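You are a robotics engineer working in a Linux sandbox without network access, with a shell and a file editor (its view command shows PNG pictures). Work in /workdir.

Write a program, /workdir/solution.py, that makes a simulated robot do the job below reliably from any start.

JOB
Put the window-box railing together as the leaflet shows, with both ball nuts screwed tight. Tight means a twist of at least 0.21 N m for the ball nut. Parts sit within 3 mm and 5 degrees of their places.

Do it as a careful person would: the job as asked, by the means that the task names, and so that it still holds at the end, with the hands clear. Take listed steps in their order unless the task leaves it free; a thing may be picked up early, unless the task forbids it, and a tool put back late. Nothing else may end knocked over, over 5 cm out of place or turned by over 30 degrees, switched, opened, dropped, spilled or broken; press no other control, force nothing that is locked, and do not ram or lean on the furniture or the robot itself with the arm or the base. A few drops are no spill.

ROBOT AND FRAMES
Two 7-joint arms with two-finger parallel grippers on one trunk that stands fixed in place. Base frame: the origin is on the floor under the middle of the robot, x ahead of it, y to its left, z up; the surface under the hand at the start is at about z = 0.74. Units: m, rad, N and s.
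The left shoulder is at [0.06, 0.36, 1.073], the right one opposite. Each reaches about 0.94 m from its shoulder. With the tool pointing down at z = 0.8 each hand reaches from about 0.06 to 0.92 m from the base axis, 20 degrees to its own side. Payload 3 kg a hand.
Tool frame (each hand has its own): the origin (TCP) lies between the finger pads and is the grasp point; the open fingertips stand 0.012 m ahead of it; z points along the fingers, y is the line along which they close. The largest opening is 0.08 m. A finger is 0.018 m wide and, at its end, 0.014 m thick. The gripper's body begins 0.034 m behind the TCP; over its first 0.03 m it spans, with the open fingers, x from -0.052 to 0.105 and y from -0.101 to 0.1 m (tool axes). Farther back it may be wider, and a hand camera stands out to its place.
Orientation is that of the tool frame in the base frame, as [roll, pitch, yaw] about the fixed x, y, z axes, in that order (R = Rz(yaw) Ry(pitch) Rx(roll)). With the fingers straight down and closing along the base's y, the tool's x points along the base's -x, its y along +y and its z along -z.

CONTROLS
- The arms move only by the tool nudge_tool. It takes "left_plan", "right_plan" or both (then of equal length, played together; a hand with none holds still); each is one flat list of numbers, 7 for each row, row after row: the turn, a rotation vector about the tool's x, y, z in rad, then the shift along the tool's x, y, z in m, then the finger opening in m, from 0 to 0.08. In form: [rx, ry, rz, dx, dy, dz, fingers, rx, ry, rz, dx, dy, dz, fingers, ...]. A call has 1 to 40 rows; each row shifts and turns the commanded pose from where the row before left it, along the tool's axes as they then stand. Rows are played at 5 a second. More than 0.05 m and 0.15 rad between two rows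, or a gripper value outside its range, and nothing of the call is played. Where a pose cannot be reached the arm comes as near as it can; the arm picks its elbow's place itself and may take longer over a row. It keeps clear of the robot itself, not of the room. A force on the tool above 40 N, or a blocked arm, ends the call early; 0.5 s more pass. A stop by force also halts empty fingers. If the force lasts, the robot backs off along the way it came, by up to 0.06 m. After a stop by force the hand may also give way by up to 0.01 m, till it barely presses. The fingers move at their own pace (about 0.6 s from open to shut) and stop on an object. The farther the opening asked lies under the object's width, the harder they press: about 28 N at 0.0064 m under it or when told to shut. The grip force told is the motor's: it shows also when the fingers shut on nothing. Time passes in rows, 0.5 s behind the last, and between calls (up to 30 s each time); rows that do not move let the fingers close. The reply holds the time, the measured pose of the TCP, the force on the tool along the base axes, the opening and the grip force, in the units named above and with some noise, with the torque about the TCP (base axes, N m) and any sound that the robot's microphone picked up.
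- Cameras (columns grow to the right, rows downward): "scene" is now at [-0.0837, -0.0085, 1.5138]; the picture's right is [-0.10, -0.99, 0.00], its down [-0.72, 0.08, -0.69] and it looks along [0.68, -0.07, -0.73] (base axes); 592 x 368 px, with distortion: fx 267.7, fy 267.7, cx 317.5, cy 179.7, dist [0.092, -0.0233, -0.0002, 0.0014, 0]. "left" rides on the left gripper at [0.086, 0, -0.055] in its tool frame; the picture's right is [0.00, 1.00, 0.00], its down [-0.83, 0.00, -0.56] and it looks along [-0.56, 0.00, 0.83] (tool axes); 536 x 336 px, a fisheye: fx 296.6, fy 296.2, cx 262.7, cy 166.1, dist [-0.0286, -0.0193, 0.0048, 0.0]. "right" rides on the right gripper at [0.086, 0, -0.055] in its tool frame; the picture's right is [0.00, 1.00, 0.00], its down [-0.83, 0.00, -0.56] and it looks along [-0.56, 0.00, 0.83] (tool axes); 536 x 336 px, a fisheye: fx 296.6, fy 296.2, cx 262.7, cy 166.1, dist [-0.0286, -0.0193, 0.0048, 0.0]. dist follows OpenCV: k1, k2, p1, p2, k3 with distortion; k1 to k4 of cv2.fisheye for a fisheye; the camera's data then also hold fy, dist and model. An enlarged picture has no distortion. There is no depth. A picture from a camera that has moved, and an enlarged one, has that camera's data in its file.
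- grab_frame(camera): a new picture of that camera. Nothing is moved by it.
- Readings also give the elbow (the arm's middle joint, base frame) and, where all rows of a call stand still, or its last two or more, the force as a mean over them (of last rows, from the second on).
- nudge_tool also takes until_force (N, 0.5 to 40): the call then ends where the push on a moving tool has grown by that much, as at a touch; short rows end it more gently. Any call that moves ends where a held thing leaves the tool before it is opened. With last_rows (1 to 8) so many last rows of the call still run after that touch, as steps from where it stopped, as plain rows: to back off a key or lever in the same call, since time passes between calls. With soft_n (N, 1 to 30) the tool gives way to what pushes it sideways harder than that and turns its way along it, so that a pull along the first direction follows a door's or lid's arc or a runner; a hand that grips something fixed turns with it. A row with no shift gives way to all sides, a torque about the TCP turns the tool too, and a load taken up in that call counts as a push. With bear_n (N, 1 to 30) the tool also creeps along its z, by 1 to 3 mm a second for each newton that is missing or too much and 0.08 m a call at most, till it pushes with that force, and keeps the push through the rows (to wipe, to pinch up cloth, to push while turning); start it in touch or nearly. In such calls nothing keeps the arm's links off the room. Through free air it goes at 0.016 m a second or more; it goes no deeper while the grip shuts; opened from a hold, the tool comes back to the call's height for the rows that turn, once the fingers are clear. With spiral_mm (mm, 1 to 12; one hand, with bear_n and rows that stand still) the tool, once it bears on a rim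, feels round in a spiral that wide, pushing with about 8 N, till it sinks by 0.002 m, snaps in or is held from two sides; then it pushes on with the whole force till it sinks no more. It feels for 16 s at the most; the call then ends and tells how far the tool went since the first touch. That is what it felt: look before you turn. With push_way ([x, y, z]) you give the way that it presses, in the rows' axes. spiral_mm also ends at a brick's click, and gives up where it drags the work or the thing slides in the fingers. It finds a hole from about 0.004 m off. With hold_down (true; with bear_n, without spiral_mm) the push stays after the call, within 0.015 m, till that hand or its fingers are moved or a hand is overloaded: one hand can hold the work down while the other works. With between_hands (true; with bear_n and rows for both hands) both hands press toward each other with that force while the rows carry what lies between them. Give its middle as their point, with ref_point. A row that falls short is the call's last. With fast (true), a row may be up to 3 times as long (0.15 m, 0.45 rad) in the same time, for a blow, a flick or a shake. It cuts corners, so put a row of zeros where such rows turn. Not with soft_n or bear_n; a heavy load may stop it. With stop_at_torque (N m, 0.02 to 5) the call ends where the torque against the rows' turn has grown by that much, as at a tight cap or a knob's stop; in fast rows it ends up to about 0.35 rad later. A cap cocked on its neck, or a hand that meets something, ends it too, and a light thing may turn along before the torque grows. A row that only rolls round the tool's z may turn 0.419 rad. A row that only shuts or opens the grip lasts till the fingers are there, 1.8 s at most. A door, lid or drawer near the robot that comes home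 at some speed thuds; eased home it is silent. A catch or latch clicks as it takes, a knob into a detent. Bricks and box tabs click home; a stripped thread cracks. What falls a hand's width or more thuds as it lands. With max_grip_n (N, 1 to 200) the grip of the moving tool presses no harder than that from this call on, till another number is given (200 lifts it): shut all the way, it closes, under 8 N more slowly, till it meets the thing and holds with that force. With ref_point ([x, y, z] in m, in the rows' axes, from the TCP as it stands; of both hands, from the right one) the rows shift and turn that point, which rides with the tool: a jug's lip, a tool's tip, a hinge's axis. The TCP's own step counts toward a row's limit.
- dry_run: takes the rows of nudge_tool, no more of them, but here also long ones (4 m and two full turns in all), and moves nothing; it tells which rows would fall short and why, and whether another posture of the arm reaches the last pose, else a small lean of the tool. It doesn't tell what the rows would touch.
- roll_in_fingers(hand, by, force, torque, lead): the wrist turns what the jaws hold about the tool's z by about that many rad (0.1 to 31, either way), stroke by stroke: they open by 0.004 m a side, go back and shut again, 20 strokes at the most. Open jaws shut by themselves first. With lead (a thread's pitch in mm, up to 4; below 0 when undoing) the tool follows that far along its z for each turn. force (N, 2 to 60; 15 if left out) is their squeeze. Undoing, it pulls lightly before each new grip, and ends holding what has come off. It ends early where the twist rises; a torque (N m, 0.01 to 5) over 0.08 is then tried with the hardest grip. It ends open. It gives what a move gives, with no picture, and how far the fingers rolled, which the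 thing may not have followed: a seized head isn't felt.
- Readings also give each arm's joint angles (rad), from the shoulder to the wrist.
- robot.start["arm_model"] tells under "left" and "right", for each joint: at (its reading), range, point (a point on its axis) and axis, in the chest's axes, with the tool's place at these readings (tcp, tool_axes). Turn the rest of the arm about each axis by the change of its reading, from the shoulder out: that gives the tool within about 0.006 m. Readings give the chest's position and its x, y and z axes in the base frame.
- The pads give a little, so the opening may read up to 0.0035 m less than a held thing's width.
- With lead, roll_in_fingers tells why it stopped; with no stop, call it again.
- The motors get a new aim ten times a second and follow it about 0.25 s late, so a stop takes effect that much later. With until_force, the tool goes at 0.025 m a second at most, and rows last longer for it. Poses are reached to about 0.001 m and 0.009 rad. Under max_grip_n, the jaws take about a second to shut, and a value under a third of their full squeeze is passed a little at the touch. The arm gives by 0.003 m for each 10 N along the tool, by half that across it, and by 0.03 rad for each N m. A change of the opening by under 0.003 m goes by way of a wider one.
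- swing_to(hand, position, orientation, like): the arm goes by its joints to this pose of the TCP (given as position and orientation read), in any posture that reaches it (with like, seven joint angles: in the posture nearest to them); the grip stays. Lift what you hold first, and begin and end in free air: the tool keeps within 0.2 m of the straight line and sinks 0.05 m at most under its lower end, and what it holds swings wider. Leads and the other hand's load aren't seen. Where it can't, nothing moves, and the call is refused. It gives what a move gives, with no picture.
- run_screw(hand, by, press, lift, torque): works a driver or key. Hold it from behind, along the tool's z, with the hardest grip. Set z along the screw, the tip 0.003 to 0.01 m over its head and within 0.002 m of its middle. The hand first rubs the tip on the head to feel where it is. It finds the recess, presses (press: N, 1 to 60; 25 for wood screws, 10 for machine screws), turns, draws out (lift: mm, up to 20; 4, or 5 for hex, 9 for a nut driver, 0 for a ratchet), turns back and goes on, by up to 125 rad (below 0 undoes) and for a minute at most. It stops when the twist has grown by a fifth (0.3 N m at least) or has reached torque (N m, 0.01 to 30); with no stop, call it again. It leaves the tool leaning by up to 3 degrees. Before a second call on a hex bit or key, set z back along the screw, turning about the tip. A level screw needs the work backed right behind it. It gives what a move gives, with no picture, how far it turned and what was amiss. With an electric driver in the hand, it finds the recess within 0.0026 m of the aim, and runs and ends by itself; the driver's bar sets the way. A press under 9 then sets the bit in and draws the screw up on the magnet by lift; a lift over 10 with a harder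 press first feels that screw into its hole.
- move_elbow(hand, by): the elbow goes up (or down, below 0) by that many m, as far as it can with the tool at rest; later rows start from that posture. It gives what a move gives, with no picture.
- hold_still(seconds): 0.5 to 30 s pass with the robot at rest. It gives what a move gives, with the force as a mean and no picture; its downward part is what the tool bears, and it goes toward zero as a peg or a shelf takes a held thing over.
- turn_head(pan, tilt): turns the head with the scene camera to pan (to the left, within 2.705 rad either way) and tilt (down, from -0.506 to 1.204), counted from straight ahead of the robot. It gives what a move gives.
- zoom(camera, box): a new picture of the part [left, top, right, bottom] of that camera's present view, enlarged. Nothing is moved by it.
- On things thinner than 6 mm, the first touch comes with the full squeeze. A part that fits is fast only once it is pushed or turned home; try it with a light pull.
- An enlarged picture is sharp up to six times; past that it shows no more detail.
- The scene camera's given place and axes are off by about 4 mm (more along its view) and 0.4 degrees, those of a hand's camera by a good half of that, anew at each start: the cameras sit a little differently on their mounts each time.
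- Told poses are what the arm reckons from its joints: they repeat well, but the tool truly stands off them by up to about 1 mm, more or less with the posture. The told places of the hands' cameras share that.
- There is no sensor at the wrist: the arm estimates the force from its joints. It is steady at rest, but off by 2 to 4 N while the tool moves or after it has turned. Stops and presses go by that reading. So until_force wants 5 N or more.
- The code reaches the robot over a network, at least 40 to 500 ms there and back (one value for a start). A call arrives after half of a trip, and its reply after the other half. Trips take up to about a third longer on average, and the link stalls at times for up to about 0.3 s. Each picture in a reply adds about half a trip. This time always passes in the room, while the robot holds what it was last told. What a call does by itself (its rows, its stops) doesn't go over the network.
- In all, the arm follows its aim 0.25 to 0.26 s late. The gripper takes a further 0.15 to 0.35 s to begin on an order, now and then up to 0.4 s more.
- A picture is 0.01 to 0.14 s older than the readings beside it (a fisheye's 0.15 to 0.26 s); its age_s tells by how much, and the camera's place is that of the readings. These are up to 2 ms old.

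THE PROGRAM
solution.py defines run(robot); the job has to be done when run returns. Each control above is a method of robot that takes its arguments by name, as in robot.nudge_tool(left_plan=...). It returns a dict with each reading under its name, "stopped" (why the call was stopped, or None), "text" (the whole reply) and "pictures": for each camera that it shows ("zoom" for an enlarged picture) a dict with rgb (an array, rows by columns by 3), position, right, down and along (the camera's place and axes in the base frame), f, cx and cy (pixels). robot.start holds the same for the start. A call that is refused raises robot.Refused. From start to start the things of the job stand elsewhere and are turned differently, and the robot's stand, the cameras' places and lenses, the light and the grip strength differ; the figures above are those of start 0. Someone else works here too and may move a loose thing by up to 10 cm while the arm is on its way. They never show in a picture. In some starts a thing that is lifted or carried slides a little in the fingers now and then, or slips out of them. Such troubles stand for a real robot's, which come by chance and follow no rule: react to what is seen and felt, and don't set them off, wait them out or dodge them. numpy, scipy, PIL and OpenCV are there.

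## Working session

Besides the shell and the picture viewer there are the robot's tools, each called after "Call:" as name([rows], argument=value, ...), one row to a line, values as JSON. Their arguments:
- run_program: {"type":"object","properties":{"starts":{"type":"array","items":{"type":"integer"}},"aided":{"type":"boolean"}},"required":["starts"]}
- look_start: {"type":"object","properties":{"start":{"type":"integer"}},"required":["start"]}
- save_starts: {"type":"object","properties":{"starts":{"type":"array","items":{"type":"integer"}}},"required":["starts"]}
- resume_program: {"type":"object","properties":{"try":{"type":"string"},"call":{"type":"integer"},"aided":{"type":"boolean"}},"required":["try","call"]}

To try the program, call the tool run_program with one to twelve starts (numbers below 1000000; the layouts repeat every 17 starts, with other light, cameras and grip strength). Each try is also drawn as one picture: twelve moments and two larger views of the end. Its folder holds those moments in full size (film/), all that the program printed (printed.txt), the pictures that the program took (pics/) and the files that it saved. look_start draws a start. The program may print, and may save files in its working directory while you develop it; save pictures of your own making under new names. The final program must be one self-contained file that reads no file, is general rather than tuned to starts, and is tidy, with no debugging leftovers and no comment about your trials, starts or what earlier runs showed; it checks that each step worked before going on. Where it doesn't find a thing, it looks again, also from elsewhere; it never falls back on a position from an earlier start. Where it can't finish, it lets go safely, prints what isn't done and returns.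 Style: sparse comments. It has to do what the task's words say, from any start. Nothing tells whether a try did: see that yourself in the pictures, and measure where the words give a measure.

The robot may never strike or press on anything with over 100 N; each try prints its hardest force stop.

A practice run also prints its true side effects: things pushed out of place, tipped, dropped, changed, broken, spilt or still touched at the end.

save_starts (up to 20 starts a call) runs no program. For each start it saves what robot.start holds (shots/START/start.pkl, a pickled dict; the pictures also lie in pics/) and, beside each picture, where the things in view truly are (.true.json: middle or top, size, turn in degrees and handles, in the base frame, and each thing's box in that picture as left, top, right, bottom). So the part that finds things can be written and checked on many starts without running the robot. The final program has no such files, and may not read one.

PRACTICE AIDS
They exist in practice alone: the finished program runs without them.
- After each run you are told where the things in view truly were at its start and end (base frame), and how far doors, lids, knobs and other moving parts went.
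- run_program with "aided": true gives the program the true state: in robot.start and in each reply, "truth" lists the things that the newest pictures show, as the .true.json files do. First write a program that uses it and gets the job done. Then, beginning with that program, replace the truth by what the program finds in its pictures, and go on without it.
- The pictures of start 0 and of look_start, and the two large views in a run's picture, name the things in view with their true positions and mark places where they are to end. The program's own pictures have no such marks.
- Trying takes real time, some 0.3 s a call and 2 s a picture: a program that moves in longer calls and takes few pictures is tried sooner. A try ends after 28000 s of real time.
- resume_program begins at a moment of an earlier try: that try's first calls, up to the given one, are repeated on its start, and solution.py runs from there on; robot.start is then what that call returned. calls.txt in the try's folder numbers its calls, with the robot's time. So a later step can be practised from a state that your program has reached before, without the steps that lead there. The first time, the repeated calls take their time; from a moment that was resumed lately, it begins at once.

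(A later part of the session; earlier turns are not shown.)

```bash
cd /workdir && sed -n 300,600p src/f_job.py
```

```text
            arm.go(above) if attempt else self.travel(arm, above)
            entry = self.sight(arm, y) @ turn
            foot = arm.grip[:3, 3]
            arm.home_in(shifted(entry, Z * 0.004) @ inv(arm.grip), foot)
            for step, force in ((0.005, 10), (0.002, 14)):
                arm.move(shifted(entry, -Z * (kit.depth + beyond)) @ inv(arm.grip), step=step, until_force=force)
                sunk = entry[2, 3] - apply(arm.pose, foot)[2]
                if sunk > kit.depth - 0.0025:
                    return entry
            arm.go(shifted(arm.pose, Z * (sunk + 0.025)), step=0.01)
        raise Trouble(f'a {kind} does not go on')

    def lower(self, arm):
        """Swings the hand, with a light grip, out from over the bar, and slides the collar down beside it."""
        part, grasp, start = arm.held, inv(arm.grip), arm.pose @ arm.grip
        arm.set_fingers(0, max_grip_n=5)
        arm.follow([shifted(start, -Z * 0.008 * min(t, 1)) @ slanted(grasp, t)
                    for t in (*np.linspace(0.04, 1.04, 26), 1.02, 1)])
        arm.grip = inv(slanted(grasp))
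        boxes, dots = hand_boxes(arm.width + 0.011), self.obstacles(part)
        for drop in np.arange(0, MOST_DROP + 0.001, 0.005):
            T = shifted(start, Z * (TABLE + TUBE_TOP + drop - start[2, 3])) @ slanted(grasp)
            q = arm.solve(T, arm.joints)
            if q is not None and gap(arm, q, boxes, dots) > 0.005:
                break
        arm.move(T, step=0.01, until_force=12, max_grip_n=10)

    def screw(self, arm, entry):
        """Runs the nut down its stud till the twist has risen to TWIST."""
        part, arm.held = arm.held, None
        T = shifted(entry, -Z * KIT['ball nut'].depth) @ grasp_for('ball nut', 0)
        if norm(rotvec(inv(arm.pose) @ T)) > 0.04:
            arm.set_fingers(0.04)
            arm.home_in(T)
        for _ in range(8):
            stopped = arm.call('roll_in_fingers', hand=arm.name, by=31, force=20, torque=TWIST, lead=1.25)['stopped']
            if stopped:
                break
        arm.opening = arm.width
        arm.move(arm.pose @ frame(-Z * 0.055))
        if 'twist' not in (stopped or ''):
            raise Trouble('a ball nut does not get tight', part, entry[:3, 3])

    def let_go(self, arm):
        part = arm.held
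        part.pose, arm.held = arm.pose @ arm.grip, None
        arm.set_fingers(arm.width + 0.011, max_grip_n=200)
        arm.move(arm.pose @ frame(-Z * 0.055))

    def seated(self, arm, kind, y):
        """The part, if it shows at its place from where the hand is or from another side."""
        part = Thing(kind, self.place(kind, y))
        spread = (0.0005, 0.0005, 0.002, 0.01, 0.01, 0.02) if kind == 'picket' else (0.001, 0.001, 0.003, 0, 0, 0.05)
        for T in (arm.pose, *(arm.eye_pose(part.middle, 0.33, yaw, 0.1) for yaw in (0.25, -0.25))):
            if T is arm.pose or arm.solve(T) is not None:
                if T is not arm.pose:
                    self.travel(arm, T)
                view, = self.prepare([arm.look(part.corners, 0.01)])
                pose, support = refine([view], part.shape, part.pose, spread, 0.003)
                if support > 0.55 and abs(pose[2, 3] - part.pose[2, 3]) < 0.003:
                    return Thing(kind, pose)
        return None

    def fit(self, move, y):
        arm, part = move.arm, move.part
        self.take(move)
        try:
            entry = self.insert(self.hang(move, y) if move.goal is None else move, y)
            if part.kind == 'ball nut':
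                self.screw(arm, entry)
            else:
                if 'collar' in part.kind:
                    self.lower(arm)
                self.let_go(arm)
        except Trouble as trouble:
            if arm.held or part.kind == 'ball nut' or norm((trouble.near - self.place(part.kind, y)[:3, 3])[:2]) > 0.04:
                raise
            self.free_hands()
        self.loose.remove(part)
        self.fitted[part.kind, y] = Thing(part.kind, self.place(part.kind, y))
        self.confirm(arm, part.kind, y)

    def confirm(self, arm, kind, y):
        """Checks the part just fitted. One that shows neither there nor anywhere else is taken to be on, with a doubt."""
        part = self.fitted.pop((kind, y))
        count = len(self.loose)
        seen = self.seated(arm, kind, y)
        if seen is None:
            self.look_round(part.middle)
            if any(other.kind == kind for other in self.loose[count:]):
                return
            self.doubts.append(f'a {kind} may not sit right')
        self.fitted[kind, y] = seen or part

    # ---- moving parts to where they can be taken

    def set_down(self, arm, goal):
        self.travel(arm, shifted(goal, Z * 0.05) @ inv(arm.grip))
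        arm.home_in(shifted(goal, Z * 0.04) @ inv(arm.grip), arm.grip[:3, 3], 0.001)
        arm.move(shifted(goal, -Z * 0.003) @ inv(arm.grip), step=0.005, until_force=7)
        self.let_go(arm)

    def put_back(self, arm):
        """Sets what the hand holds down where it came from, or else on what is below it."""
        part = arm.held
        try:
            self.set_down(arm, arm.origin)
        except Trouble:
            if arm.held:
                arm.move(shifted(arm.pose, Z * (TABLE - arm.pose[2, 3])), step=0.005, until_force=7)
                self.let_go(arm)
            self.loose.remove(part)

    def free_spots(self, part, dots):
        """Poses on the bare table with room for the part and the fingers, the handiest first."""
        spots, half = [], np.ptp(part.shape.corners, axis=0) / 2
        half = half[:2] if not part.fallen else np.full(2, half.max() + 0.01)
        floor = np.mgrid[-half[0] - 0.015:half[0] + 0.015:0.004, -half[1] - 0.015:half[1] + 0.015:0.004, 0:1].reshape(3, -1).T
        box = np.array([[(*-half, 0), (*half, 0.05)]])
        yaws = (0, np.pi / 2, 0.8, -0.8) if part.kind == 'rail' else (0,)
        for x, y, yaw in itertools.product(np.arange(-0.22, 0.2, 0.025), np.arange(-0.5, 0.7, 0.035), yaws):
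            T = self.base.pose @ upright(x, y, yaw, 0)
            cells = ((apply(T, floor)[:, :2] - CORNER) / CELL).astype(int)
            if (cells >= 0).all() and (cells < CELLS).all() and self.bare[tuple(cells.T)].mean() > 0.9:
                room = box_gap(apply(inv(T), dots[::3]), box)
                crowd = sum(max(0, 0.12 - norm((other.middle - T[:3, 3])[:2])) for other in self.loose if other is not part)
                if room > 0.025 and norm((T[:3, 3] - part.middle)[:2]) > 0.03:
                    spots.append((np.hypot(x + 0.15, 0.4 * y) + 3 * max(0, 0.05 - room) + 2 * crowd, T))
        return [T for _, T in sorted(spots, key=lambda spot: spot[0])]

    def easiest(self, moves, dots, *bounds):
        """As easiest, but a grasp that has been tried before counts as harder."""
        def tries(T):
            return sum(norm(T[:3, 3] - old[:3, 3]) < 0.006 and norm(T[:3, :3] - old[:3, :3]) < 0.15 for old in self.grasps[-6:])

        return easiest([move._replace(cost=move.cost + 0.3 * tries(move.source @ move.grasp)) for move in moves], dots, *bounds)

    def relay(self, moves, suits):
        """Makes one of the moves, ending on a free spot at a pose that suits; tells whether there was a way."""
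        if not moves:
            return False
        part = moves[0].part
        dots = self.obstacles(part)
        moves = self.easiest(moves, dots, np.inf, 0.3)[:4]
        turns = 2 if part.kind == 'rail' else 8 if part.fallen else 4
        for spot in self.free_spots(part, dots)[:40] if moves else ():
            ends = [move._replace(goal=spot @ frame(rot=Z * 2 * np.pi * k / turns) @ move.goal) for move in moves for k in range(turns)]
            for move in by_cost(end._replace(cost=end.cost + set_down_cost(end, end.goal, dots)) for end in ends)[:3]:
                skew = 0 if part.fallen else yaw_of(inv(move.source) @ part.pose)
                there = Thing(part.kind, move.goal @ frame(rot=Z * skew))
                if move.cost < moves[0].cost + 0.9 and suits(there):
                    self.carry(move, there)
                    return True
        return False

    def carry(self, move, there):
        fallen = move.part.fallen
        self.take(move)
        self.set_down(move.arm, move.goal)
        move.part.pose = there.pose
        if fallen:
            self.loose.remove(move.part)
            self.look_round(there.middle)

    def railing_before(self, kind):
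        """The things that stay put, with the railing as it will stand when the kind's turn comes."""
        kinds = list(KIT)[:list(KIT).index(kind)]
        return cloud([thing for thing in self.things() if thing.kind not in KIT]
                     + [Thing(other, self.place(other, y)) for other in kinds for y in KIT[other].places])

    def handy(self, part):
        """Whether the part can be taken easily when its turn comes."""
        moves = [move for move in shifting_moves(self.arms, part) if move.cost < (0.15 if part.kind == 'ball nut' else 0.5)]
        return bool(easiest(moves, self.railing_before(part.kind), 0.8))

    def bring_forward(self, part, suits):
        """Stands the part up or moves it to a better spot; tells whether there was a way."""
        if not part.fallen:
            return self.relay(shifting_moves(self.arms, part), suits)
        if part.kind == 'picket':
            return False
        dots = self.obstacles(part)
        return (self.relay(righting_moves(self.arms, part), lambda there: True)
                or self.relay(turning_moves(self.arms, part, 0), lambda there: easiest(righting_moves(self.arms, there), dots, 1.5)))

    def make_reachable(self, parts, suits):
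        """Moves one of the parts, or else a neighbour that may be in the hand's way."""
        if any(self.bring_forward(part, suits) for part in parts):
            return True
        pairs = [(norm((other.middle - part.middle)[:2]), other, part) for part in parts for other in self.loose
                 if other not in parts and other.kind != 'picket']
        return any(self.bring_forward(other, lambda there: norm(there.middle - part.middle) > 0.14 and self.handy(there))
                   for distance, other, part in sorted(pairs, key=lambda pair: pair[0]) if distance < 0.13)

    def clear_the_way(self):
        """Moves forward one of the parts that the pickets would shut in; tells whether it did."""
        parts = [part for part in self.loose if part.kind != 'picket' and (part.fallen or not self.handy(part))]
        return self.make_reachable(parts, self.handy)

    # ---- the steps

    def advance(self, kind, y):
        """Makes one move towards having a part of the kind at the place y."""
        parts = [part for part in self.loose if part.kind == kind]
        if not parts:
            raise Trouble(f'a {kind} is not to be found', near=self.base.middle)
        if kind == 'picket' and y == HOLES[0] and self.clear_the_way():
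            return
        puts = ways_to_fit(self.arms, kind, self.place(kind, y, 'entry'), cloud([t for t in self.things() if t not in parts]))
        best = []
        for part in parts:
            if not part.fallen or kind == 'picket':
                moves = hanging_moves(puts, part) if part.fallen else direct_moves(puts, part)
                best = self.easiest(moves, self.obstacles(part), best[0].cost if best else np.inf) or best
        if best:
            self.fit(best[0], y)
        elif not self.make_reachable(parts, lambda there: easiest(direct_moves(puts, there), self.obstacles(), 1.5)):
            raise Trouble(f'no {kind} can be reached', near=parts[0].middle)

    def free_hands(self):
        for arm in self.arms:
            if arm.held:
                self.put_back(arm)
            if arm.opening < 0.005:
                arm.set_fingers(0.05, max_grip_n=200)

    def recover(self, trouble):
        """Forgets what may have been moved, and looks for it."""
        self.free_hands()
        near, kind = trouble.near, trouble.part and trouble.part.kind
        if near is None:
            self.find_base_again()
            near = self.base.middle
        self.loose = [part for part in self.loose if part is not trouble.part and not part.kind == kind == 'picket'
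                      and norm((part.middle - near)[:2]) > 0.06]
        self.look_round(near)

    def complete(self, kind, y):
        trouble = None
        for _ in range(PATIENCE):
            if (kind, y) in self.fitted:
                return
            try:
                if trouble:
                    self.recover(trouble)
                trouble = None
                self.advance(kind, y)
            except Trouble as latest:
                trouble = latest
        raise trouble or Trouble(f'a {kind} does not get to its place')

    def assemble(self):
        self.survey()
        for kind in KIT:
            for y in KIT[kind].places:
                self.complete(kind, y)

    def finish(self):
        self.free_hands()
        for arm in self.arms:
            self.park(arm)


def run(robot):
    job = Job(robot)
    for stage in (job.assemble, job.finish):
        try:
            stage()
        except (Trouble, robot.Refused) as trouble:
            print('Stopped:', trouble)
    undone = [kind for kind in KIT for y in KIT[kind].places if (kind, y) not in job.fitted]
    notes = [f'{undone.count(kind)} x {kind} not fitted' for kind in KIT if kind in undone] + job.doubts
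    print('Not done: ' + '; '.join(notes) if notes else 'The railing is assembled.')
```

```bash
cd /workdir && cat dbg.py mk.py lg.py ed.py off2.py t13.py; ls
```

```text
# ======== development only
import pickle as _pk, time as _tm, base64 as _b64, traceback as _tb, zlib as _zl
np.set_printoptions(suppress=True, linewidth=200)
_log = open('log.txt', 'w'); _S = dict(n=0, calls=0, t=0, views=[], truth=None)
def LOG(*a): print(*a, file=_log, flush=True)
def _p(T): return np.round(np.r_[T[:3, 3] * 1000, rotvec(T) * 1000], 1).tolist()
class _Robot:
    def __init__(s, r): s._r = r; s.start = r.start; s.Refused = r.Refused
    def __getattr__(s, name):
        f = getattr(s._r, name)
        def g(**k):
            _S['calls'] += 1
            try: rep = f(**k)
            except s.Refused as e: LOG(f"  #{_S['calls']} {name} REFUSED {e}"); raise
            if rep.get('truth'): _S['truth'] = rep['truth']
            if name in ('zoom', 'hold_still', 'turn_head'): return rep
            h = k.get('hand') or ('left' if 'left_plan' in k else 'right'); _S['t'] = rep['time_s']
            skip = ('time_s', 'left_', 'right_', 'chest', 'head pan', 'left joints', 'right joints')
            extra = [l for l in rep['text'].split('\n') if not l.startswith(skip)]
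            rows = len(k.get(h + '_plan', [])) // 7; opts = {a: b for a, b in k.items() if not a.endswith('_plan') and a not in ('hand', 'position', 'orientation', 'like')}
            LOG(f"  #{_S['calls']} {rep['time_s']} {name[:5]} {h[0]} {rows or ''} {opts or ''} p{rep[h + '_position']} w{rep[h + '_width']} F{rep[h + '_wrist_force']} M{rep[h + '_wrist_torque']} q{np.round(rep[h + '_joint angles'], 1)[2:].tolist()}", extra or '')
            if rep['stopped']: LOG('     STOPPED', rep['stopped'])
            return rep
        return g
def _flush():
    for v in _S['views']:
        if v.dirty:
            im = (255 * (v.rgb / 255.) ** 0.7).astype(np.uint8)
            for uv in v.drawn:
                for u in uv: cv2.circle(im, tuple((u * 16).astype(int).tolist()), 10, (255, 0, 0), -1, cv2.LINE_AA, 4)
            cv2.imwrite(v.name + '.jpg', im[..., ::-1]); v.dirty = False
    _S['views'] = _S['views'][-30:]
_look = Arm.look
def _dbg_look(self, points, margin=0.01):
    _flush(); v = _look(self, points, margin); _S['n'] += 1
    if _S['truth']:
        c = np.mean(np.atleast_2d(points), axis=0); tt = _S['truth']; tt = tt['things'] if isinstance(tt, dict) else tt
        if 'survey' not in __import__('sys')._getframe(1).f_code.co_name: LOG('     truth', [(t['name'], t['centre'], t['yaw'], t['tilt']) for t in tt if norm((np.array(t['centre']) - c)[:2]) < 0.03 and (t['name'] != 'picket' or len(tt) < 4 or 1)])
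    import sys; v.name = f"v{_S['n']:03d}_{sys._getframe(1).f_code.co_name}"; v.drawn = []; v.dirty = True; _S['views'].append(v)
    _pk.dump(dict(png=cv2.imencode('.png', v.rgb)[1], f=v.f, cx=v.centre[0] + 0.5, cy=v.centre[1] + 0.5, position=v.told[:3, 3], right=v.told[:3, 0], down=v.told[:3, 1], along=v.told[:3, 2],
                  tool=v.tool, pose=self.pose, mount=self.mount, width=self.width, hand=self.name, q=self.joints, grip=self.grip, held=self.held and self.held.kind,
                  things=[(t.kind, t.pose) for t in _S['job'].things()], truth=_S['truth']), open(v.name + '.pkl', 'wb'))
    return v
Arm.look = _dbg_look
_refine = refine
def refine(views, shape, T, spread, reach=0.002, axes=np.eye(4)):
    U, s = _refine(views, shape, T, spread, reach, axes)
    import sys; who = sys._getframe(1).f_code.co_name; who = who if who[0] != '<' else sys._getframe(2).f_code.co_name
    if len(views) <= 2 and all(hasattr(v, 'name') and 'survey' not in v.name for v in views):
        kind = [k for k in SHAPES if SHAPES[k] is shape][0]
        for v in views: v.drawn.append(v.lines(shape, U, 5 / v.scale(apply(U, shape.corners)))[1]); v.dirty = True
        LOG(f'     fit {views[0].name} {who} {kind} d{_p(inv(axes) @ inv(T) @ U @ axes)} s {s:.2f}' + (f' like {likeness(views, Thing(kind, U)):.2f}' if kind in KIT else ''))
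    return U, s
def _th(t): return f'{t.kind} {np.round(t.middle, 4)} yaw {np.degrees(yaw_of(t.pose)):.0f} tilt {np.degrees(t.tilt):.0f}'
def _trace(name):
    f = getattr(Job, name)
    def g(self, *a, **k):
        if name == 'advance': _state(self)
        def mv(x):
            T = x.source @ x.grasp; U = None if x.goal is None else x.goal @ x.grasp
            return f'{_th(x.part)} {x.arm.name} cost {x.cost:.2f} open {x.opening:.3f} hand yaw {np.degrees(yaw_of(T)):.0f} z {T[:3, 2].round(2)}' + ('' if U is None else f' > yaw {np.degrees(yaw_of(U)):.0f} z {U[:3, 2].round(2)} at {np.round(x.goal[:3, 3], 3)}')
        d = [mv(x) if isinstance(x, Move) else _th(x) if isinstance(x, Thing) else x for x in a if isinstance(x, (Move, str, float, Thing))] if name not in ('insert', 'hang', 'set_down', 'put_back') else ''
        LOG(name, *d); t = _tm.process_time(); before = list(self.loose)
        if name in ('carry', 'hang') and a[0].part.fallen: _N.append(f"{name}:{a[0].part.kind}(fallen);")
        try: r = f(self, *a, **k)
        except Trouble as e:
            if name in ('advance', 'survey'):
                LOG('TROUBLE', e); _N.append(f"#{_S['calls']}:{e};"); _T.append(str(e))
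                if len(_T) >= 4 and len(set(_T[-4:])) == 1 and 'slipped' not in _T[-1]: raise SystemError('repeats')
            raise
        if name == 'inspect': LOG('   ->', round(r[0], 2), _th(r[1]), r[1].pose[:3, 2].round(2))
        if name == 'seated': LOG('   ->', r and _th(r))
        if name == 'find_base_again': LOG('  ', _th(self.base))
        if name == 'survey': LOG('  mounts', [_p(a.mount) for a in self.arms])
        if name in ('survey', 'look_round'):
            LOG('  missing', self.missing())
            for th in self.things() if name == 'survey' else [t for t in self.loose if t not in before]: LOG('  ', _th(th))
        return r
    setattr(Job, name, g)
_N = []; _T = []
for _n in ('survey', 'look_round', 'take', 'insert', 'seated', 'set_down', 'advance', 'carry', 'put_back', 'hang', 'inspect', 'screw', 'lower', 'recover', 'find_base_again'): _trace(_n)
def _state(job):
    arms = [{k: v for k, v in a.__dict__.items() if k not in ('robot', 'held')} for a in job.arms]
    for a in arms: a['lens'] = {k: (np.zeros(v.shape, np.uint8) if k == 'rgb' else v) for k, v in a['lens'].items()}
    th = lambda t: t and (t.kind, t.pose)
    rest = {k: v for k, v in job.__dict__.items() if k not in ('robot', 'arms', 'base', 'rack', 'leaflet', 'loose', 'fitted', 'bare', 'survey')}
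    st = dict(arms=arms, base=th(job.base), rack=th(job.rack), leaflet=th(job.leaflet), loose=[th(t) for t in job.loose], fitted={k: th(t) for k, t in job.fitted.items()}, bare=job.bare > 0.5, calls=_S['calls'], n=_S['n'], rest=rest)
    open(f"s{_S['calls']:04d}.state", 'wb').write(_zl.compress(_pk.dumps(st))); LOG(f"STATE {_S['calls']}")
def _restore(robot, blob):
    st = _pk.loads(_zl.decompress(blob)); job = Job.__new__(Job); job.robot = robot; job.arms = []; job.grasps, job.doubts, job.table = [], [], np.ones(CELLS, bool); job.__dict__.update(st['rest'])
    for d in st['arms']:
        a = Arm.__new__(Arm); a.__dict__.update(d); a.robot = robot; a.held = a.origin = None; job.arms.append(a)
    th = lambda t: t and Thing(*t)
    job.base, job.rack, job.leaflet = th(st['base']), th(st['rack']), th(st['leaflet']); job.loose = [th(t) for t in st['loose']]
    job.fitted = {k: th(t) for k, t in st['fitted'].items()}; job.bare = st['bare'] * 1.0; _S['calls'], _S['n'] = st['calls'], st['n']
    job.survey = lambda: None
    return job
_init = Job.__init__
def _dbg_init(self, robot):
    if RESUME: self.__dict__.update(_restore(robot, _b64.b64decode(RESUME)).__dict__)
    else: _init(self, robot)
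    _S['job'] = self
Job.__init__ = _dbg_init
_run = run
RESUME = None
def run(robot):
    t = _tm.time()
    try: _run(_Robot(robot))
    except Exception: LOG(_tb.format_exc()); print(_tb.format_exc()[-160:])
    _flush(); print(*_N, f"calls {_S['calls']} pictures {_S['n']} sim {_S['t']} real {_tm.time() - t:.0f} cpu {_tm.process_time():.0f}")
import sys, glob, base64
s = ''.join(open(f).read() for f in sorted(glob.glob('/workdir/src/*.py')))
if 'final' not in sys.argv:
    s += open('/workdir/dbg.py').read()
    for a in sys.argv[1:]:
        s += f"\nRESUME = {base64.b64encode(open(a, 'rb').read())!r}\n" if a.endswith('.state') else open(a).read()
open('/workdir/solution.py', 'w').write(s); compile(s, 'solution.py', 'exec')
import sys, re
f, a, b = sys.argv[1], int(sys.argv[2]), int(sys.argv[3]); n = 0; ref = 0
for l in open(f'/workdir/runs/{f}/log.txt'):
    m = re.match(r'  #(\d+)', l)
    if m: n = int(m.group(1))
    if a <= n <= b:
        if 'REFUSED' in l:
            ref += 1
            if ref > 1: continue
        elif m and 'nudge' not in l: ref = 0
        if l.startswith(('     STOPPED', 'STATE')) or (l.startswith('     truth') and 't' not in sys.argv[4:]): continue
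        if m and 'q' in sys.argv[4:] and not ('stopped' in l or 'heard' in l or 'REFUSED' in l): continue
        l = re.sub(r' M\[.*?\]', '', l) if 'm' not in sys.argv[4:] else l
        l = re.sub(r"stopped in row (\d+) \(\w+ hand\): (.{25}).*", r'STOP\1 \2', l).replace("'until_force': ", 'uf').replace("'max_grip_n': ", 'g').replace(', ', ',').replace('nudge ', '').replace('np.float64', '')
        print(re.sub(r' +', ' ', l.strip())[:190])
def sub(f, *pairs):
    f = '/workdir/' + f; s = open(f).read()
    for a, b in pairs:
        assert s.count(a) == 1, (s.count(a), a)
        s = s.replace(a, b)
    open(f, 'w').write(s)
def cut(f, start, end, new):
    f = '/workdir/' + f; s = open(f).read(); assert s.count(start) == 1, (s.count(start), start)
    a = s.index(start); b = s.index(end, a + 1) if end else len(s)
    open(f, 'w').write(s[:a] + new + s[b:])
from off import *
import zlib
np.set_printoptions(suppress=True, linewidth=200)
def restore(path):
    st = pickle.loads(zlib.decompress(open(path, 'rb').read())); job = Job.__new__(Job); job.robot = None; job.arms = []; job.__dict__.update(st['rest'])
    for d in st['arms']:
        a = Arm.__new__(Arm); a.__dict__.update(d); a.robot = None; a.held = None; job.arms.append(a)
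    th = lambda t: t and Thing(*t)
    job.base, job.rack, job.leaflet = th(st['base']), th(st['rack']), th(st['leaflet']); job.loose = [th(t) for t in st['loose']]
    job.fitted = {k: th(t) for k, t in st['fitted'].items()}; job.bare = st['bare'] * 1.0
    return job
from off2 import *
def why(job, moves, dots, n=400):
    rows = []
    for m in by_cost(moves)[:n]:
        T = m.source @ m.grasp
        qs = postures_for(m.arm, [T, shifted(T, Z * lift_for(m.part))]); q2 = postures_for(m.arm, [T, overlook(T)])
        if qs:
            g = [gap(m.arm, q, hand_boxes(m.opening + 0.01), dots) for q in q2] if q2 else None
            rows.append((m.arm.name[0], round(m.cost, 2), 'yaw', round(np.degrees(yaw_of(T))), 'z', T[:3, 2].round(2).tolist(), 'q', qs[0][3:].round(2).tolist(), g and np.round(g, 4).tolist()))
    return rows
if __name__ == '__main__':
    job = restore(sorted(glob.glob(f'runs/01[79]_start{sys.argv[1]}/s*.state'))[0]); job.grasps = []
    part = min(job.loose, key=lambda p: norm((p.middle - job.base.pose[:3, 3])[:2] - np.array(sys.argv[2:4], float)))
    print(part.kind, part.middle, np.degrees(yaw_of(part.pose)), 'leaflet', job.leaflet.pose[:3, 3], np.degrees(yaw_of(job.leaflet.pose)))
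    print([(p.kind, (p.middle - part.middle).round(3)) for p in job.loose if norm(p.middle - part.middle) < 0.15])
    for r in why(job, shifting_moves(job.arms, part), job.obstacles(part), 600)[:40]: print(*r)
ba0.py
cal_left.npy
cal_right.npy
dbg.py
dims.py
drops.py
ed.py
exp1.py
exp2.py
exp3.py
exp4.py
exp5.py
exp6.py
lg.py
lib0.py
mk.py
mont.py
mz.py
off.py
off2.py
pics
runs
shots
solution.py
src
src_v1
start0
t1.py
t10.py
t11.py
t12.py
t13.py
t14.py
t15.py
t2.py
t3.py
t4.py
t5.py
t6.py
t7.py
t8.py
t9.py
tri.py
```

```bash
cd /workdir && ls runs | tail -12; python3 lg.py 022_start0 60 85 t; echo ------; python3 lg.py 022_start15 60 85 t
```

```text
020_start5
020_start8
020_start9
021_start16
022_start0
022_start12
022_start14
022_start15
022_start16
022_start4
022_start5
022_start9
#62 91.5 swing l p[0.6887,0.2278,1.0406] w0.0801 F[-0.4,1.8,-0.5] q[0.0,1.7,-0.0,1.1,-2.2]
truth []
look_round
missing {}
mounts [[0.4,-0.8,0.1,6.8,0.7,2.4],[-2.8,1.6,-2.3,-2.6,0.3,2.8]]
missing {}
base [0.6907 0.0504 0.8425] yaw 0 tilt 0
rack [0.794 0.3507 0.76 ] yaw 1 tilt 0
leaflet [ 0.9869 -0.2689 0.8685] yaw 0 tilt 0
picket [0.6909 0.3513 0.8485] yaw 1 tilt 0
picket [0.7443 0.3509 0.8485] yaw 1 tilt 1
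picket [0.7959 0.3519 0.8485] yaw 1 tilt 0
picket [0.8478 0.3527 0.8485] yaw 1 tilt 0
picket [0.9006 0.3527 0.8485] yaw 1 tilt 0
rail [0.5541 0.0403 0.747 ] yaw 2 tilt 0
post collar [ 0.6769 -0.4792 0.7493] yaw 23 tilt 0
picket collar [ 0.5523 -0.1979 0.7484] yaw -4 tilt 0
picket collar [ 0.7279 -0.2616 0.7484] yaw 58 tilt 0
post collar [ 0.5171 -0.2924 0.7493] yaw 1 tilt 0
picket collar [ 0.4966 -0.0123 0.7484] yaw 50 tilt 0
finial [ 0.6042 -0.1713 0.7677] yaw 5 tilt 0
finial [0.8583 0.0021 0.7677] yaw 33 tilt 0
picket collar [ 0.8037 -0.0545 0.7484] yaw 63 tilt 0
finial [ 0.5918 -0.2565 0.7677] yaw 1 tilt 0
finial [ 0.6743 -0.2828 0.7677] yaw 53 tilt 0
finial [ 0.7598 -0.323 0.7677] yaw 23 tilt 0
picket collar [0.8248 0.0863 0.7484] yaw 23 tilt 0
ball nut [ 0.6944 -0.1935 0.7586] yaw -1 tilt 0
ball nut [ 0.5425 -0.4003 0.7586] yaw -0 tilt 0
advance post collar -0.175
take post collar [ 0.6769 -0.4792 0.7493] yaw 23 tilt 0 right cost 0.94 open 0.059 hand yaw -157 z [-0.14 -0.06 -0.99] > yaw 90 z [-0. 0.15 -0.99] at [ 0.691 -0.125 0.945]
#65 105.6 swing l p[0.2995,0.6206,1.1507] w0.0801 F[2.5,3.7,-0.7] q[0.0,2.5,0.0,1.3,-0.2]
#66 108.5 swing r p[0.7112,-0.465,0.9947] w0.0801 F[2.1,1.1,0.4] q[0.0,1.6,-0.1,1.2,-0.5]
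truth []
fit v020_aim settle post collar d[-0.0,-0.3,-0.0,0.0,-0.0,6.6] s 0.90 like 0.57
#69 112.3 r 7 p[0.6846,-0.4772,0.8045] w0.0592 F[2.0,0.1,2.0] q[-0.0,1.8,-0.1,0.8,-0.5]
#70 115.0 r 3 {uf8} p[0.6777,-0.4788,0.7552] w0.0592 F[-0.5,0.6,-1.7] q[-0.0,1.8,-0.1,0.7,-0.5]
#71 116.9 r 2 {g200} p[0.6775,-0.4788,0.7551] w0.0 F[0.0,0.4,-1.9] q[-0.0,1.8,-0.1,0.7,-0.5]
#72 118.6 r 2 {g200} p[0.6775,-0.4788,0.7551] w0.0584 F[0.2,0.4,-1.9] q[-0.0,1.8,-0.1,0.7,-0.5]
#73 121.1 r 9 p[0.711,-0.4645,0.9949] w0.0584 F[-1.3,0.7,-1.8] q[0.0,1.6,-0.1,1.2,-0.5]
TROUBLE the grasp missed a post collar
recover
look_round
#74 122.5 swing r p[0.631,-0.4809,1.0701] w0.0584 F[-0.3,-0.2,-3.0] q[-0.1,1.6,-0.0,1.5,-0.2]
inspect post collar [ 0.7511 -0.4858 0.7493] yaw 30 tilt 0
truth []
fit v022_inspect settle post collar d[-0.1,-0.3,-0.0,-0.0,-0.0,6.5] s 0.95 like 0.70
fit v022_inspect settle post collar d[1.2,0.4,-0.0,0.0,-0.0,18.8] s 0.37 like 0.28
fit v022_inspect settle post collar d[-0.2,0.5,0.0,0.0,-0.0,6.4] s 0.60 like 0.68
-> 0.95 post collar [ 0.751 -0.486 0.7493] yaw 30 tilt 0 [-0. 0. 1.]
missing {}
post collar [ 0.751 -0.486 0.7493] yaw 30 tilt 0
advance post collar -0.175
take post collar [ 0.751 -0.486 0.7493] yaw 30 tilt 0 right cost 0.84 open 0.059 hand yaw -150 z [-0.13 -0.08 -0.99] > yaw 90 z [-0. 0.15 -0.99] at [ 0.691 -0.125 0.945]
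#78 129.1 swing r p[0.7821,-0.4678,0.9944] w0.0584 F[-1.3,0.3,-1.6] q[0.0,1.1,-0.1,1.4,-0.6]
truth []
fit v023_aim settle post collar d[0.5,-0.1,-0.0,0.0,-0.0,-0.0] s 0.88 like 0.57
#81 132.9 r 7 p[0.7595,-0.4819,0.8049] w0.0584 F[1.0,0.8,-0.9] q[0.0,1.4,-0.1,1.0,-0.6]
#82 135.6 r 3 {uf8} p[0.7516,-0.4852,0.7553] w0.0584 F[-2.4,0.8,0.2] q[0.0,1.4,-0.1,0.9,-0.6]
#83 137.7 r 2 {g200} p[0.7515,-0.4851,0.7553] w0.0385 F[-2.5,0.7,-0.1] q[0.0,1.4,-0.1,0.9,-0.6]
#84 138.6 r 1 p[0.7512,-0.485,0.769] w0.0385 F[-1.7,1.0,-2.1] q[0.0,1.4,-0.1,0.9,-0.6]
insert
#85 140.6 r 6 p[0.751,-0.4843,1.0007] w0.0385 F[-0.9,0.0,-2.2] q[0.0,1.3,-0.1,1.3,-0.6]
------
#62 89.7 swing l p[0.6915,0.1778,1.0399] w0.08 F[-2.7,0.6,-2.1] q[0.0,1.7,-0.0,1.1,-2.1]
truth []
look_round
missing {}
mounts [[3.3,1.5,-2.0,-2.4,-2.5,-3.3],[-1.3,-1.2,2.0,1.0,-3.3,1.2]]
missing {}
base [ 0.6906 -0.0006 0.8425] yaw 0 tilt 0
rack [0.6935 0.3068 0.76 ] yaw -1 tilt 0
leaflet [ 1.0081 -0.3077 0.8685] yaw -2 tilt 0
picket [0.5884 0.3096 0.8485] yaw -1 tilt 1
picket [0.639 0.3099 0.8485] yaw -1 tilt 0
picket [0.691 0.3089 0.8485] yaw -1 tilt 0
picket [0.7432 0.3077 0.8485] yaw -1 tilt 0
picket [0.7957 0.3067 0.8485] yaw -1 tilt 0
rail [0.5351 0.0497 0.747 ] yaw -6 tilt 0
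picket collar [ 0.5778 -0.4218 0.7484] yaw -3 tilt 0
picket collar [ 0.7899 -0.1765 0.7484] yaw 17 tilt 0
picket collar [ 0.6278 -0.2343 0.7484] yaw -3 tilt 0
picket collar [ 0.7405 -0.3625 0.7484] yaw 70 tilt 0
post collar [ 0.6383 -0.3122 0.7493] yaw 30 tilt 0
finial [ 0.4867 -0.2131 0.7677] yaw 27 tilt 0
picket collar [ 0.8634 -0.3805 0.7484] yaw 70 tilt 0
finial [ 0.5809 -0.2899 0.7677] yaw -1 tilt 0
post collar [ 0.6475 -0.5077 0.7493] yaw 64 tilt 0
ball nut [ 0.8131 -0.5257 0.7586] yaw -1 tilt 0
finial [ 0.767 -0.2574 0.7677] yaw 21 tilt 0
finial [ 0.731 -0.446 0.7677] yaw 26 tilt 0
ball nut [ 0.5272 -0.4239 0.7586] yaw -1 tilt 0
finial [ 0.832 -0.0421 0.7677] yaw 53 tilt 0
advance post collar -0.175
take post collar [ 0.6475 -0.5077 0.7493] yaw 64 tilt 0 right cost 0.95 open 0.059 hand yaw -116 z [-0.06 -0.13 -0.99] > yaw 90 z [-0. 0.15 -0.99] at [ 0.691 -0.176 0.945]
#65 103.4 swing l p[0.2997,0.6206,1.1497] w0.08 F[1.0,-0.6,-0.6] q[0.0,2.5,0.0,1.3,-0.2]
#66 106.0 swing r p[0.6636,-0.4739,0.9946] w0.08 F[-0.3,-0.7,1.8] q[0.0,1.9,-0.2,1.0,-1.2]
truth []
fit v020_aim settle post collar d[0.4,-0.2,-0.0,0.0,-0.0,-5.9] s 0.88 like 0.55
#69 109.7 r 7 p[0.65,-0.4997,0.8053] w0.059 F[0.0,1.1,1.6] q[-0.0,2.0,-0.2,0.6,-1.1]
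#70 112.2 r 3 {uf8} p[0.648,-0.5046,0.7722] w0.059 F[0.2,-0.8,0.5] q[-0.0,1.9,-0.2,0.6,-1.1] ["STOP3 the force on the tool cha
#71 113.4 r 1 {uf8} p[0.6485,-0.5049,0.7721] w0.0592 F[-0.4,-0.6,0.2] q[-0.0,1.9,-0.2,0.6,-1.1] ["STOP1 the force on the tool cha
#72 114.5 r 2 {g200} p[0.6484,-0.505,0.7722] w0.0592 F[-0.3,-0.5,-0.2] q[-0.0,1.9,-0.2,0.6,-1.1]
#73 116.8 r 8 p[0.6632,-0.475,0.9931] w0.059 F[-0.4,0.4,-1.4] q[0.0,1.9,-0.2,1.0,-1.2]
TROUBLE the grasp missed a post collar
recover
look_round
#74 119.0 swing r p[0.6023,-0.5078,1.0704] w0.059 F[0.6,0.3,-3.1] q[-0.0,1.7,-0.1,1.5,-0.2]
inspect post collar [ 0.6155 -0.4675 0.7493] yaw 63 tilt 0
truth []
fit v022_inspect settle post collar d[-0.1,-0.2,-0.0,0.0,-0.0,64.0] s 0.96 like 0.60
fit v022_inspect settle post collar d[-0.5,-0.3,0.0,-0.0,0.0,67.8] s 0.42 like 0.24
fit v022_inspect settle post collar d[-0.2,1.2,0.0,-0.0,0.0,-66.4] s 0.56 like 0.58
-> 0.96 post collar [ 0.6154 -0.4677 0.7493] yaw 63 tilt 0 [-0. -0. 1.]
missing {}
post collar [ 0.6154 -0.4677 0.7493] yaw 63 tilt 0
advance post collar -0.175
take post collar [ 0.6383 -0.3122 0.7493] yaw 30 tilt 0 right cost 0.86 open 0.059 hand yaw -150 z [-0.13 -0.07 -0.99] > yaw 90 z [-0. 0.15 -0.99] at [ 0.691 -0.176 0.945]
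#78 124.9 swing r p[0.6701,-0.2939,0.9943] w0.059 F[0.2,-0.9,-1.1] q[0.0,1.8,-0.1,1.2,-0.4]
truth []
fit v023_aim settle post collar d[-0.2,0.0,-0.0,0.0,-0.0,-5.0] s 0.90 like 0.56
#81 128.6 r 7 p[0.6445,-0.3071,0.8056] w0.059 F[0.4,1.0,-1.9] q[0.0,2.0,-0.1,0.7,-0.3]
#82 131.4 r 3 {uf8} p[0.6387,-0.3118,0.7547] w0.059 F[-0.1,1.0,1.7] q[-0.0,2.0,-0.1,0.7,-0.3]
#83 133.4 r 2 {g200} p[0.6386,-0.3117,0.7545] w0.0388 F[-0.3,1.3,1.4] q[-0.0,2.0,-0.1,0.7,-0.3]
#84 134.4 r 1 p[0.6386,-0.3119,0.7693] w0.0388 F[-0.7,0.2,-3.1] q[-0.0,2.0,-0.1,0.7,-0.3]
insert
#85 136.3 r 6 p[0.6388,-0.3133,0.9997] w0.0388 F[0.9,-0.1,-0.4] q[0.0,1.9,-0.1,1.1,-0.4]
```

```bash
cd /workdir && grep -n "TROUBLE\|^seated\|^advance" runs/022_start0/log.txt | wc -l; python3 lg.py 022_start0 505 700 q | cut -c1-170 | head -120
```

```text
49
missing {'ball nut': 1}
advance ball nut 0.175
take ball nut [ 0.496 -0.1 0.7586] yaw -135 tilt 0 left cost 0.03 open 0.052 hand yaw 90 z [ 0. -0. -1.] > yaw -180 z [ 0. -0. -1.] at [0.69 0.225 0.945]
fit v094_aim settle ball nut d[0.1,0.1,0.0,0.0,0.0,3.0] s 0.69 like 0.93
insert
fit v095_sight measure ball nut d[-0.7,0.8,-0.0,11.3,-0.1,-0.3] s 0.64 like 0.96
fit v095_sight measure ball nut d[-0.6,-0.0,1.5,10.3,0.5,-0.1] s 0.56 like 0.97
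fit v095_sight sight base d[-0.5,-1.7,0.0,0.0,0.0,-1.4] s 0.63
#562 1168.3 l 3 {uf10} p[0.6893,0.2232,0.9619] w0.0325 F[-0.7,3.4,-0.2] q[0.0,1.8,0.0,0.9,0.2] ["STOP3 the force on the tool cha
screw
#565 1343.8 roll_ l {'by': 31,'force': 20,'torque': 0.35,'lead': 1.25} p[0.6898,0.2236,0.9573] w0.05 F[-1.3,3.5,0.0] q[0.4,1.8,-0.2,0.9,-1.7] ['fingers rolled: 3.648','st
seated ball nut 0.175
fit v096_seated seated ball nut d[0.7,-0.4,1.3,-0.0,0.0,-9.3] s 0.96 like 0.94
-> ball nut [0.6911 0.225 0.9494] yaw -0 tilt 0
advance finial -0.112
take finial [0.5453 0.3201 0.7678] yaw -30 tilt 0 left cost 0.22 open 0.042 hand yaw 150 z [ 0. -0. -1.] > yaw -180 z [ 0. -0. -1.] at [ 0.691 -0.062 0.954]
fit v097_aim settle finial d[0.4,0.2,0.0,0.0,-0.0,36.7] s 0.81 like 0.90
insert
fit v098_sight measure finial d[-0.6,-0.3,0.1,8.0,-0.2,-0.3] s 0.79 like 0.99
fit v098_sight measure finial d[-0.7,0.5,0.5,-14.3,0.9,-0.7] s 0.74 like 0.99
fit v098_sight sight picket d[-0.1,-0.2,0.0,7.8,-3.5,0.9] s 0.68 like 0.04
#582 1369.8 l 7 {uf10} p[0.6893,-0.0645,0.9741] w0.0217 F[-0.6,0.8,-1.4] q[0.0,1.1,-0.0,1.2,0.6] ["STOP4 the force on the tool cha
#583 1373.2 l 12 {uf14} p[0.6899,-0.0641,0.9561] w0.0217 F[-8.8,0.1,2.1] q[0.0,1.2,-0.0,1.2,0.6] ["STOP12 the force on the tool cha
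seated finial -0.112
fit v099_seated seated finial d[-3.1,-2.3,0.3,0.0,-0.0,-1.1] s 0.91 like 0.96
-> finial [ 0.6878 -0.0639 0.9575] yaw 0 tilt 0
advance finial -0.056
take finial [ 0.7598 -0.323 0.7677] yaw 23 tilt 0 right cost 0.44 open 0.042 hand yaw -157 z [ 0. -0. -1.] > yaw -90 z [ 0. -0. -1.] at [ 0.691 -0.006 0.954]
fit v100_aim settle finial d[0.0,-0.4,0.0,0.0,-0.0,2.6] s 0.81 like 0.93
insert
fit v101_sight measure finial d[-0.0,0.3,-1.3,-5.4,0.7,0.0] s 0.83 like 0.96
fit v101_sight measure finial d[-0.1,-0.5,0.9,-17.2,0.2,-0.2] s 0.68 like 0.96
fit v101_sight sight picket d[-0.1,-0.1,0.0,9.4,-7.0,-3.9] s 0.98 like 0.84
seated finial -0.056
fit v102_seated seated finial d[-1.8,-1.9,0.3,0.0,-0.0,-0.4] s 0.85 like 0.95
-> finial [ 0.689 -0.0075 0.9576] yaw 0 tilt 0
advance finial 0.0
take finial [ 0.6743 -0.2828 0.7677] yaw 53 tilt 0 right cost 0.40 open 0.042 hand yaw 143 z [ 0. -0. -1.] > yaw -90 z [ 0. -0. -1.] at [0.691 0.05 0.954]
fit v103_aim settle finial d[0.3,0.0,0.0,-0.0,-0.0,9.7] s 0.82 like 0.91
insert
fit v104_sight measure finial d[-0.0,0.5,-1.4,-3.5,0.3,0.1] s 0.84 like 0.96
fit v104_sight measure finial d[-0.0,0.4,-0.2,-12.1,0.2,-0.0] s 0.71 like 0.96
fit v104_sight sight picket d[-0.1,-0.0,0.0,4.3,-8.9,-2.6] s 0.95 like 0.82
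seated finial 0.0
fit v105_seated seated finial d[-1.9,-2.3,0.1,0.0,0.0,4.0] s 0.87 like 0.96
-> finial [0.6889 0.048 0.9574] yaw 0 tilt 0
advance finial 0.056
take finial [ 0.5918 -0.2565 0.7677] yaw 1 tilt 0 right cost 0.43 open 0.042 hand yaw -89 z [ 0. -0. -1.] > yaw -90 z [ 0. -0. -1.] at [0.691 0.106 0.954]
fit v106_aim settle finial d[-0.0,-0.3,0.0,0.0,-0.0,7.1] s 0.82 like 0.93
insert
fit v107_sight measure finial d[-0.0,0.3,-1.5,-1.0,-0.9,-0.5] s 0.77 like 0.96
fit v107_sight measure finial d[-0.1,-0.5,0.6,-18.3,-0.8,0.2] s 0.70 like 0.96
fit v107_sight sight picket d[-0.1,-0.0,0.0,6.0,-8.0,0.0] s 0.93 like -0.19
seated finial 0.056
fit v108_seated seated finial d[-0.3,-1.1,0.2,0.0,0.0,-8.4] s 0.88 like 0.95
-> finial [0.6904 0.1052 0.9574] yaw -0 tilt 0
advance finial 0.112
take finial [ 0.6042 -0.1713 0.7677] yaw 5 tilt 0 left cost 0.64 open 0.042 hand yaw -175 z [ 0. -0. -1.] > yaw 90 z [ 0. -0. -1.] at [0.691 0.162 0.954]
fit v109_aim settle finial d[0.3,-0.1,0.0,-0.0,-0.0,32.0] s 0.75 like 0.91
insert
fit v110_sight measure finial d[-0.7,1.0,-0.7,3.2,-0.7,-0.0] s 0.76 like 0.94
fit v110_sight measure finial d[-0.7,-0.5,-0.7,-23.7,-0.6,0.0] s 0.75 like 0.94
fit v110_sight sight picket d[-0.1,0.0,-0.0,-4.2,-8.7,-3.4] s 0.38 like 0.64
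TROUBLE the place for a finial cannot be made out
recover
put_back
set_down
find_base_again
base [0.6895 0.0489 0.8425] yaw -0 tilt 0
look_round
missing {}
advance finial 0.112
take finial [ 0.604 -0.1718 0.7672] yaw -83 tilt 0 left cost 0.79 open 0.042 hand yaw -173 z [ 0.15 0.02 -0.99] > yaw 90 z [-0. -0.15 -0.99] at [0.69 0.161 0.954]
fit v113_aim settle finial d[-0.5,0.4,0.0,0.0,0.0,-8.1] s 0.86 like 0.96
insert
fit v114_sight measure finial d[-0.5,-0.7,1.0,7.7,-2.7,-1.8] s 0.69 like 0.91
fit v114_sight measure finial d[-0.7,-0.9,0.7,16.9,-0.7,0.2] s 0.62 like 0.98
fit v114_sight sight picket d[-0.1,-0.1,0.0,8.3,-8.9,1.3] s 0.57 like 0.59
#694 1552.9 l 7 {uf10} p[0.6903,0.1595,0.9549] w0.0217 F[1.0,0.4,1.2] q[0.0,1.8,0.2,0.9,-1.4] ["STOP7 the force on the tool cha
seated finial 0.112
fit v115_seated seated finial d[0.6,-0.8,0.3,-0.0,0.0,10.4] s 0.73 like 0.96
-> finial [0.691 0.1601 0.9576] yaw 0 tilt 0
```

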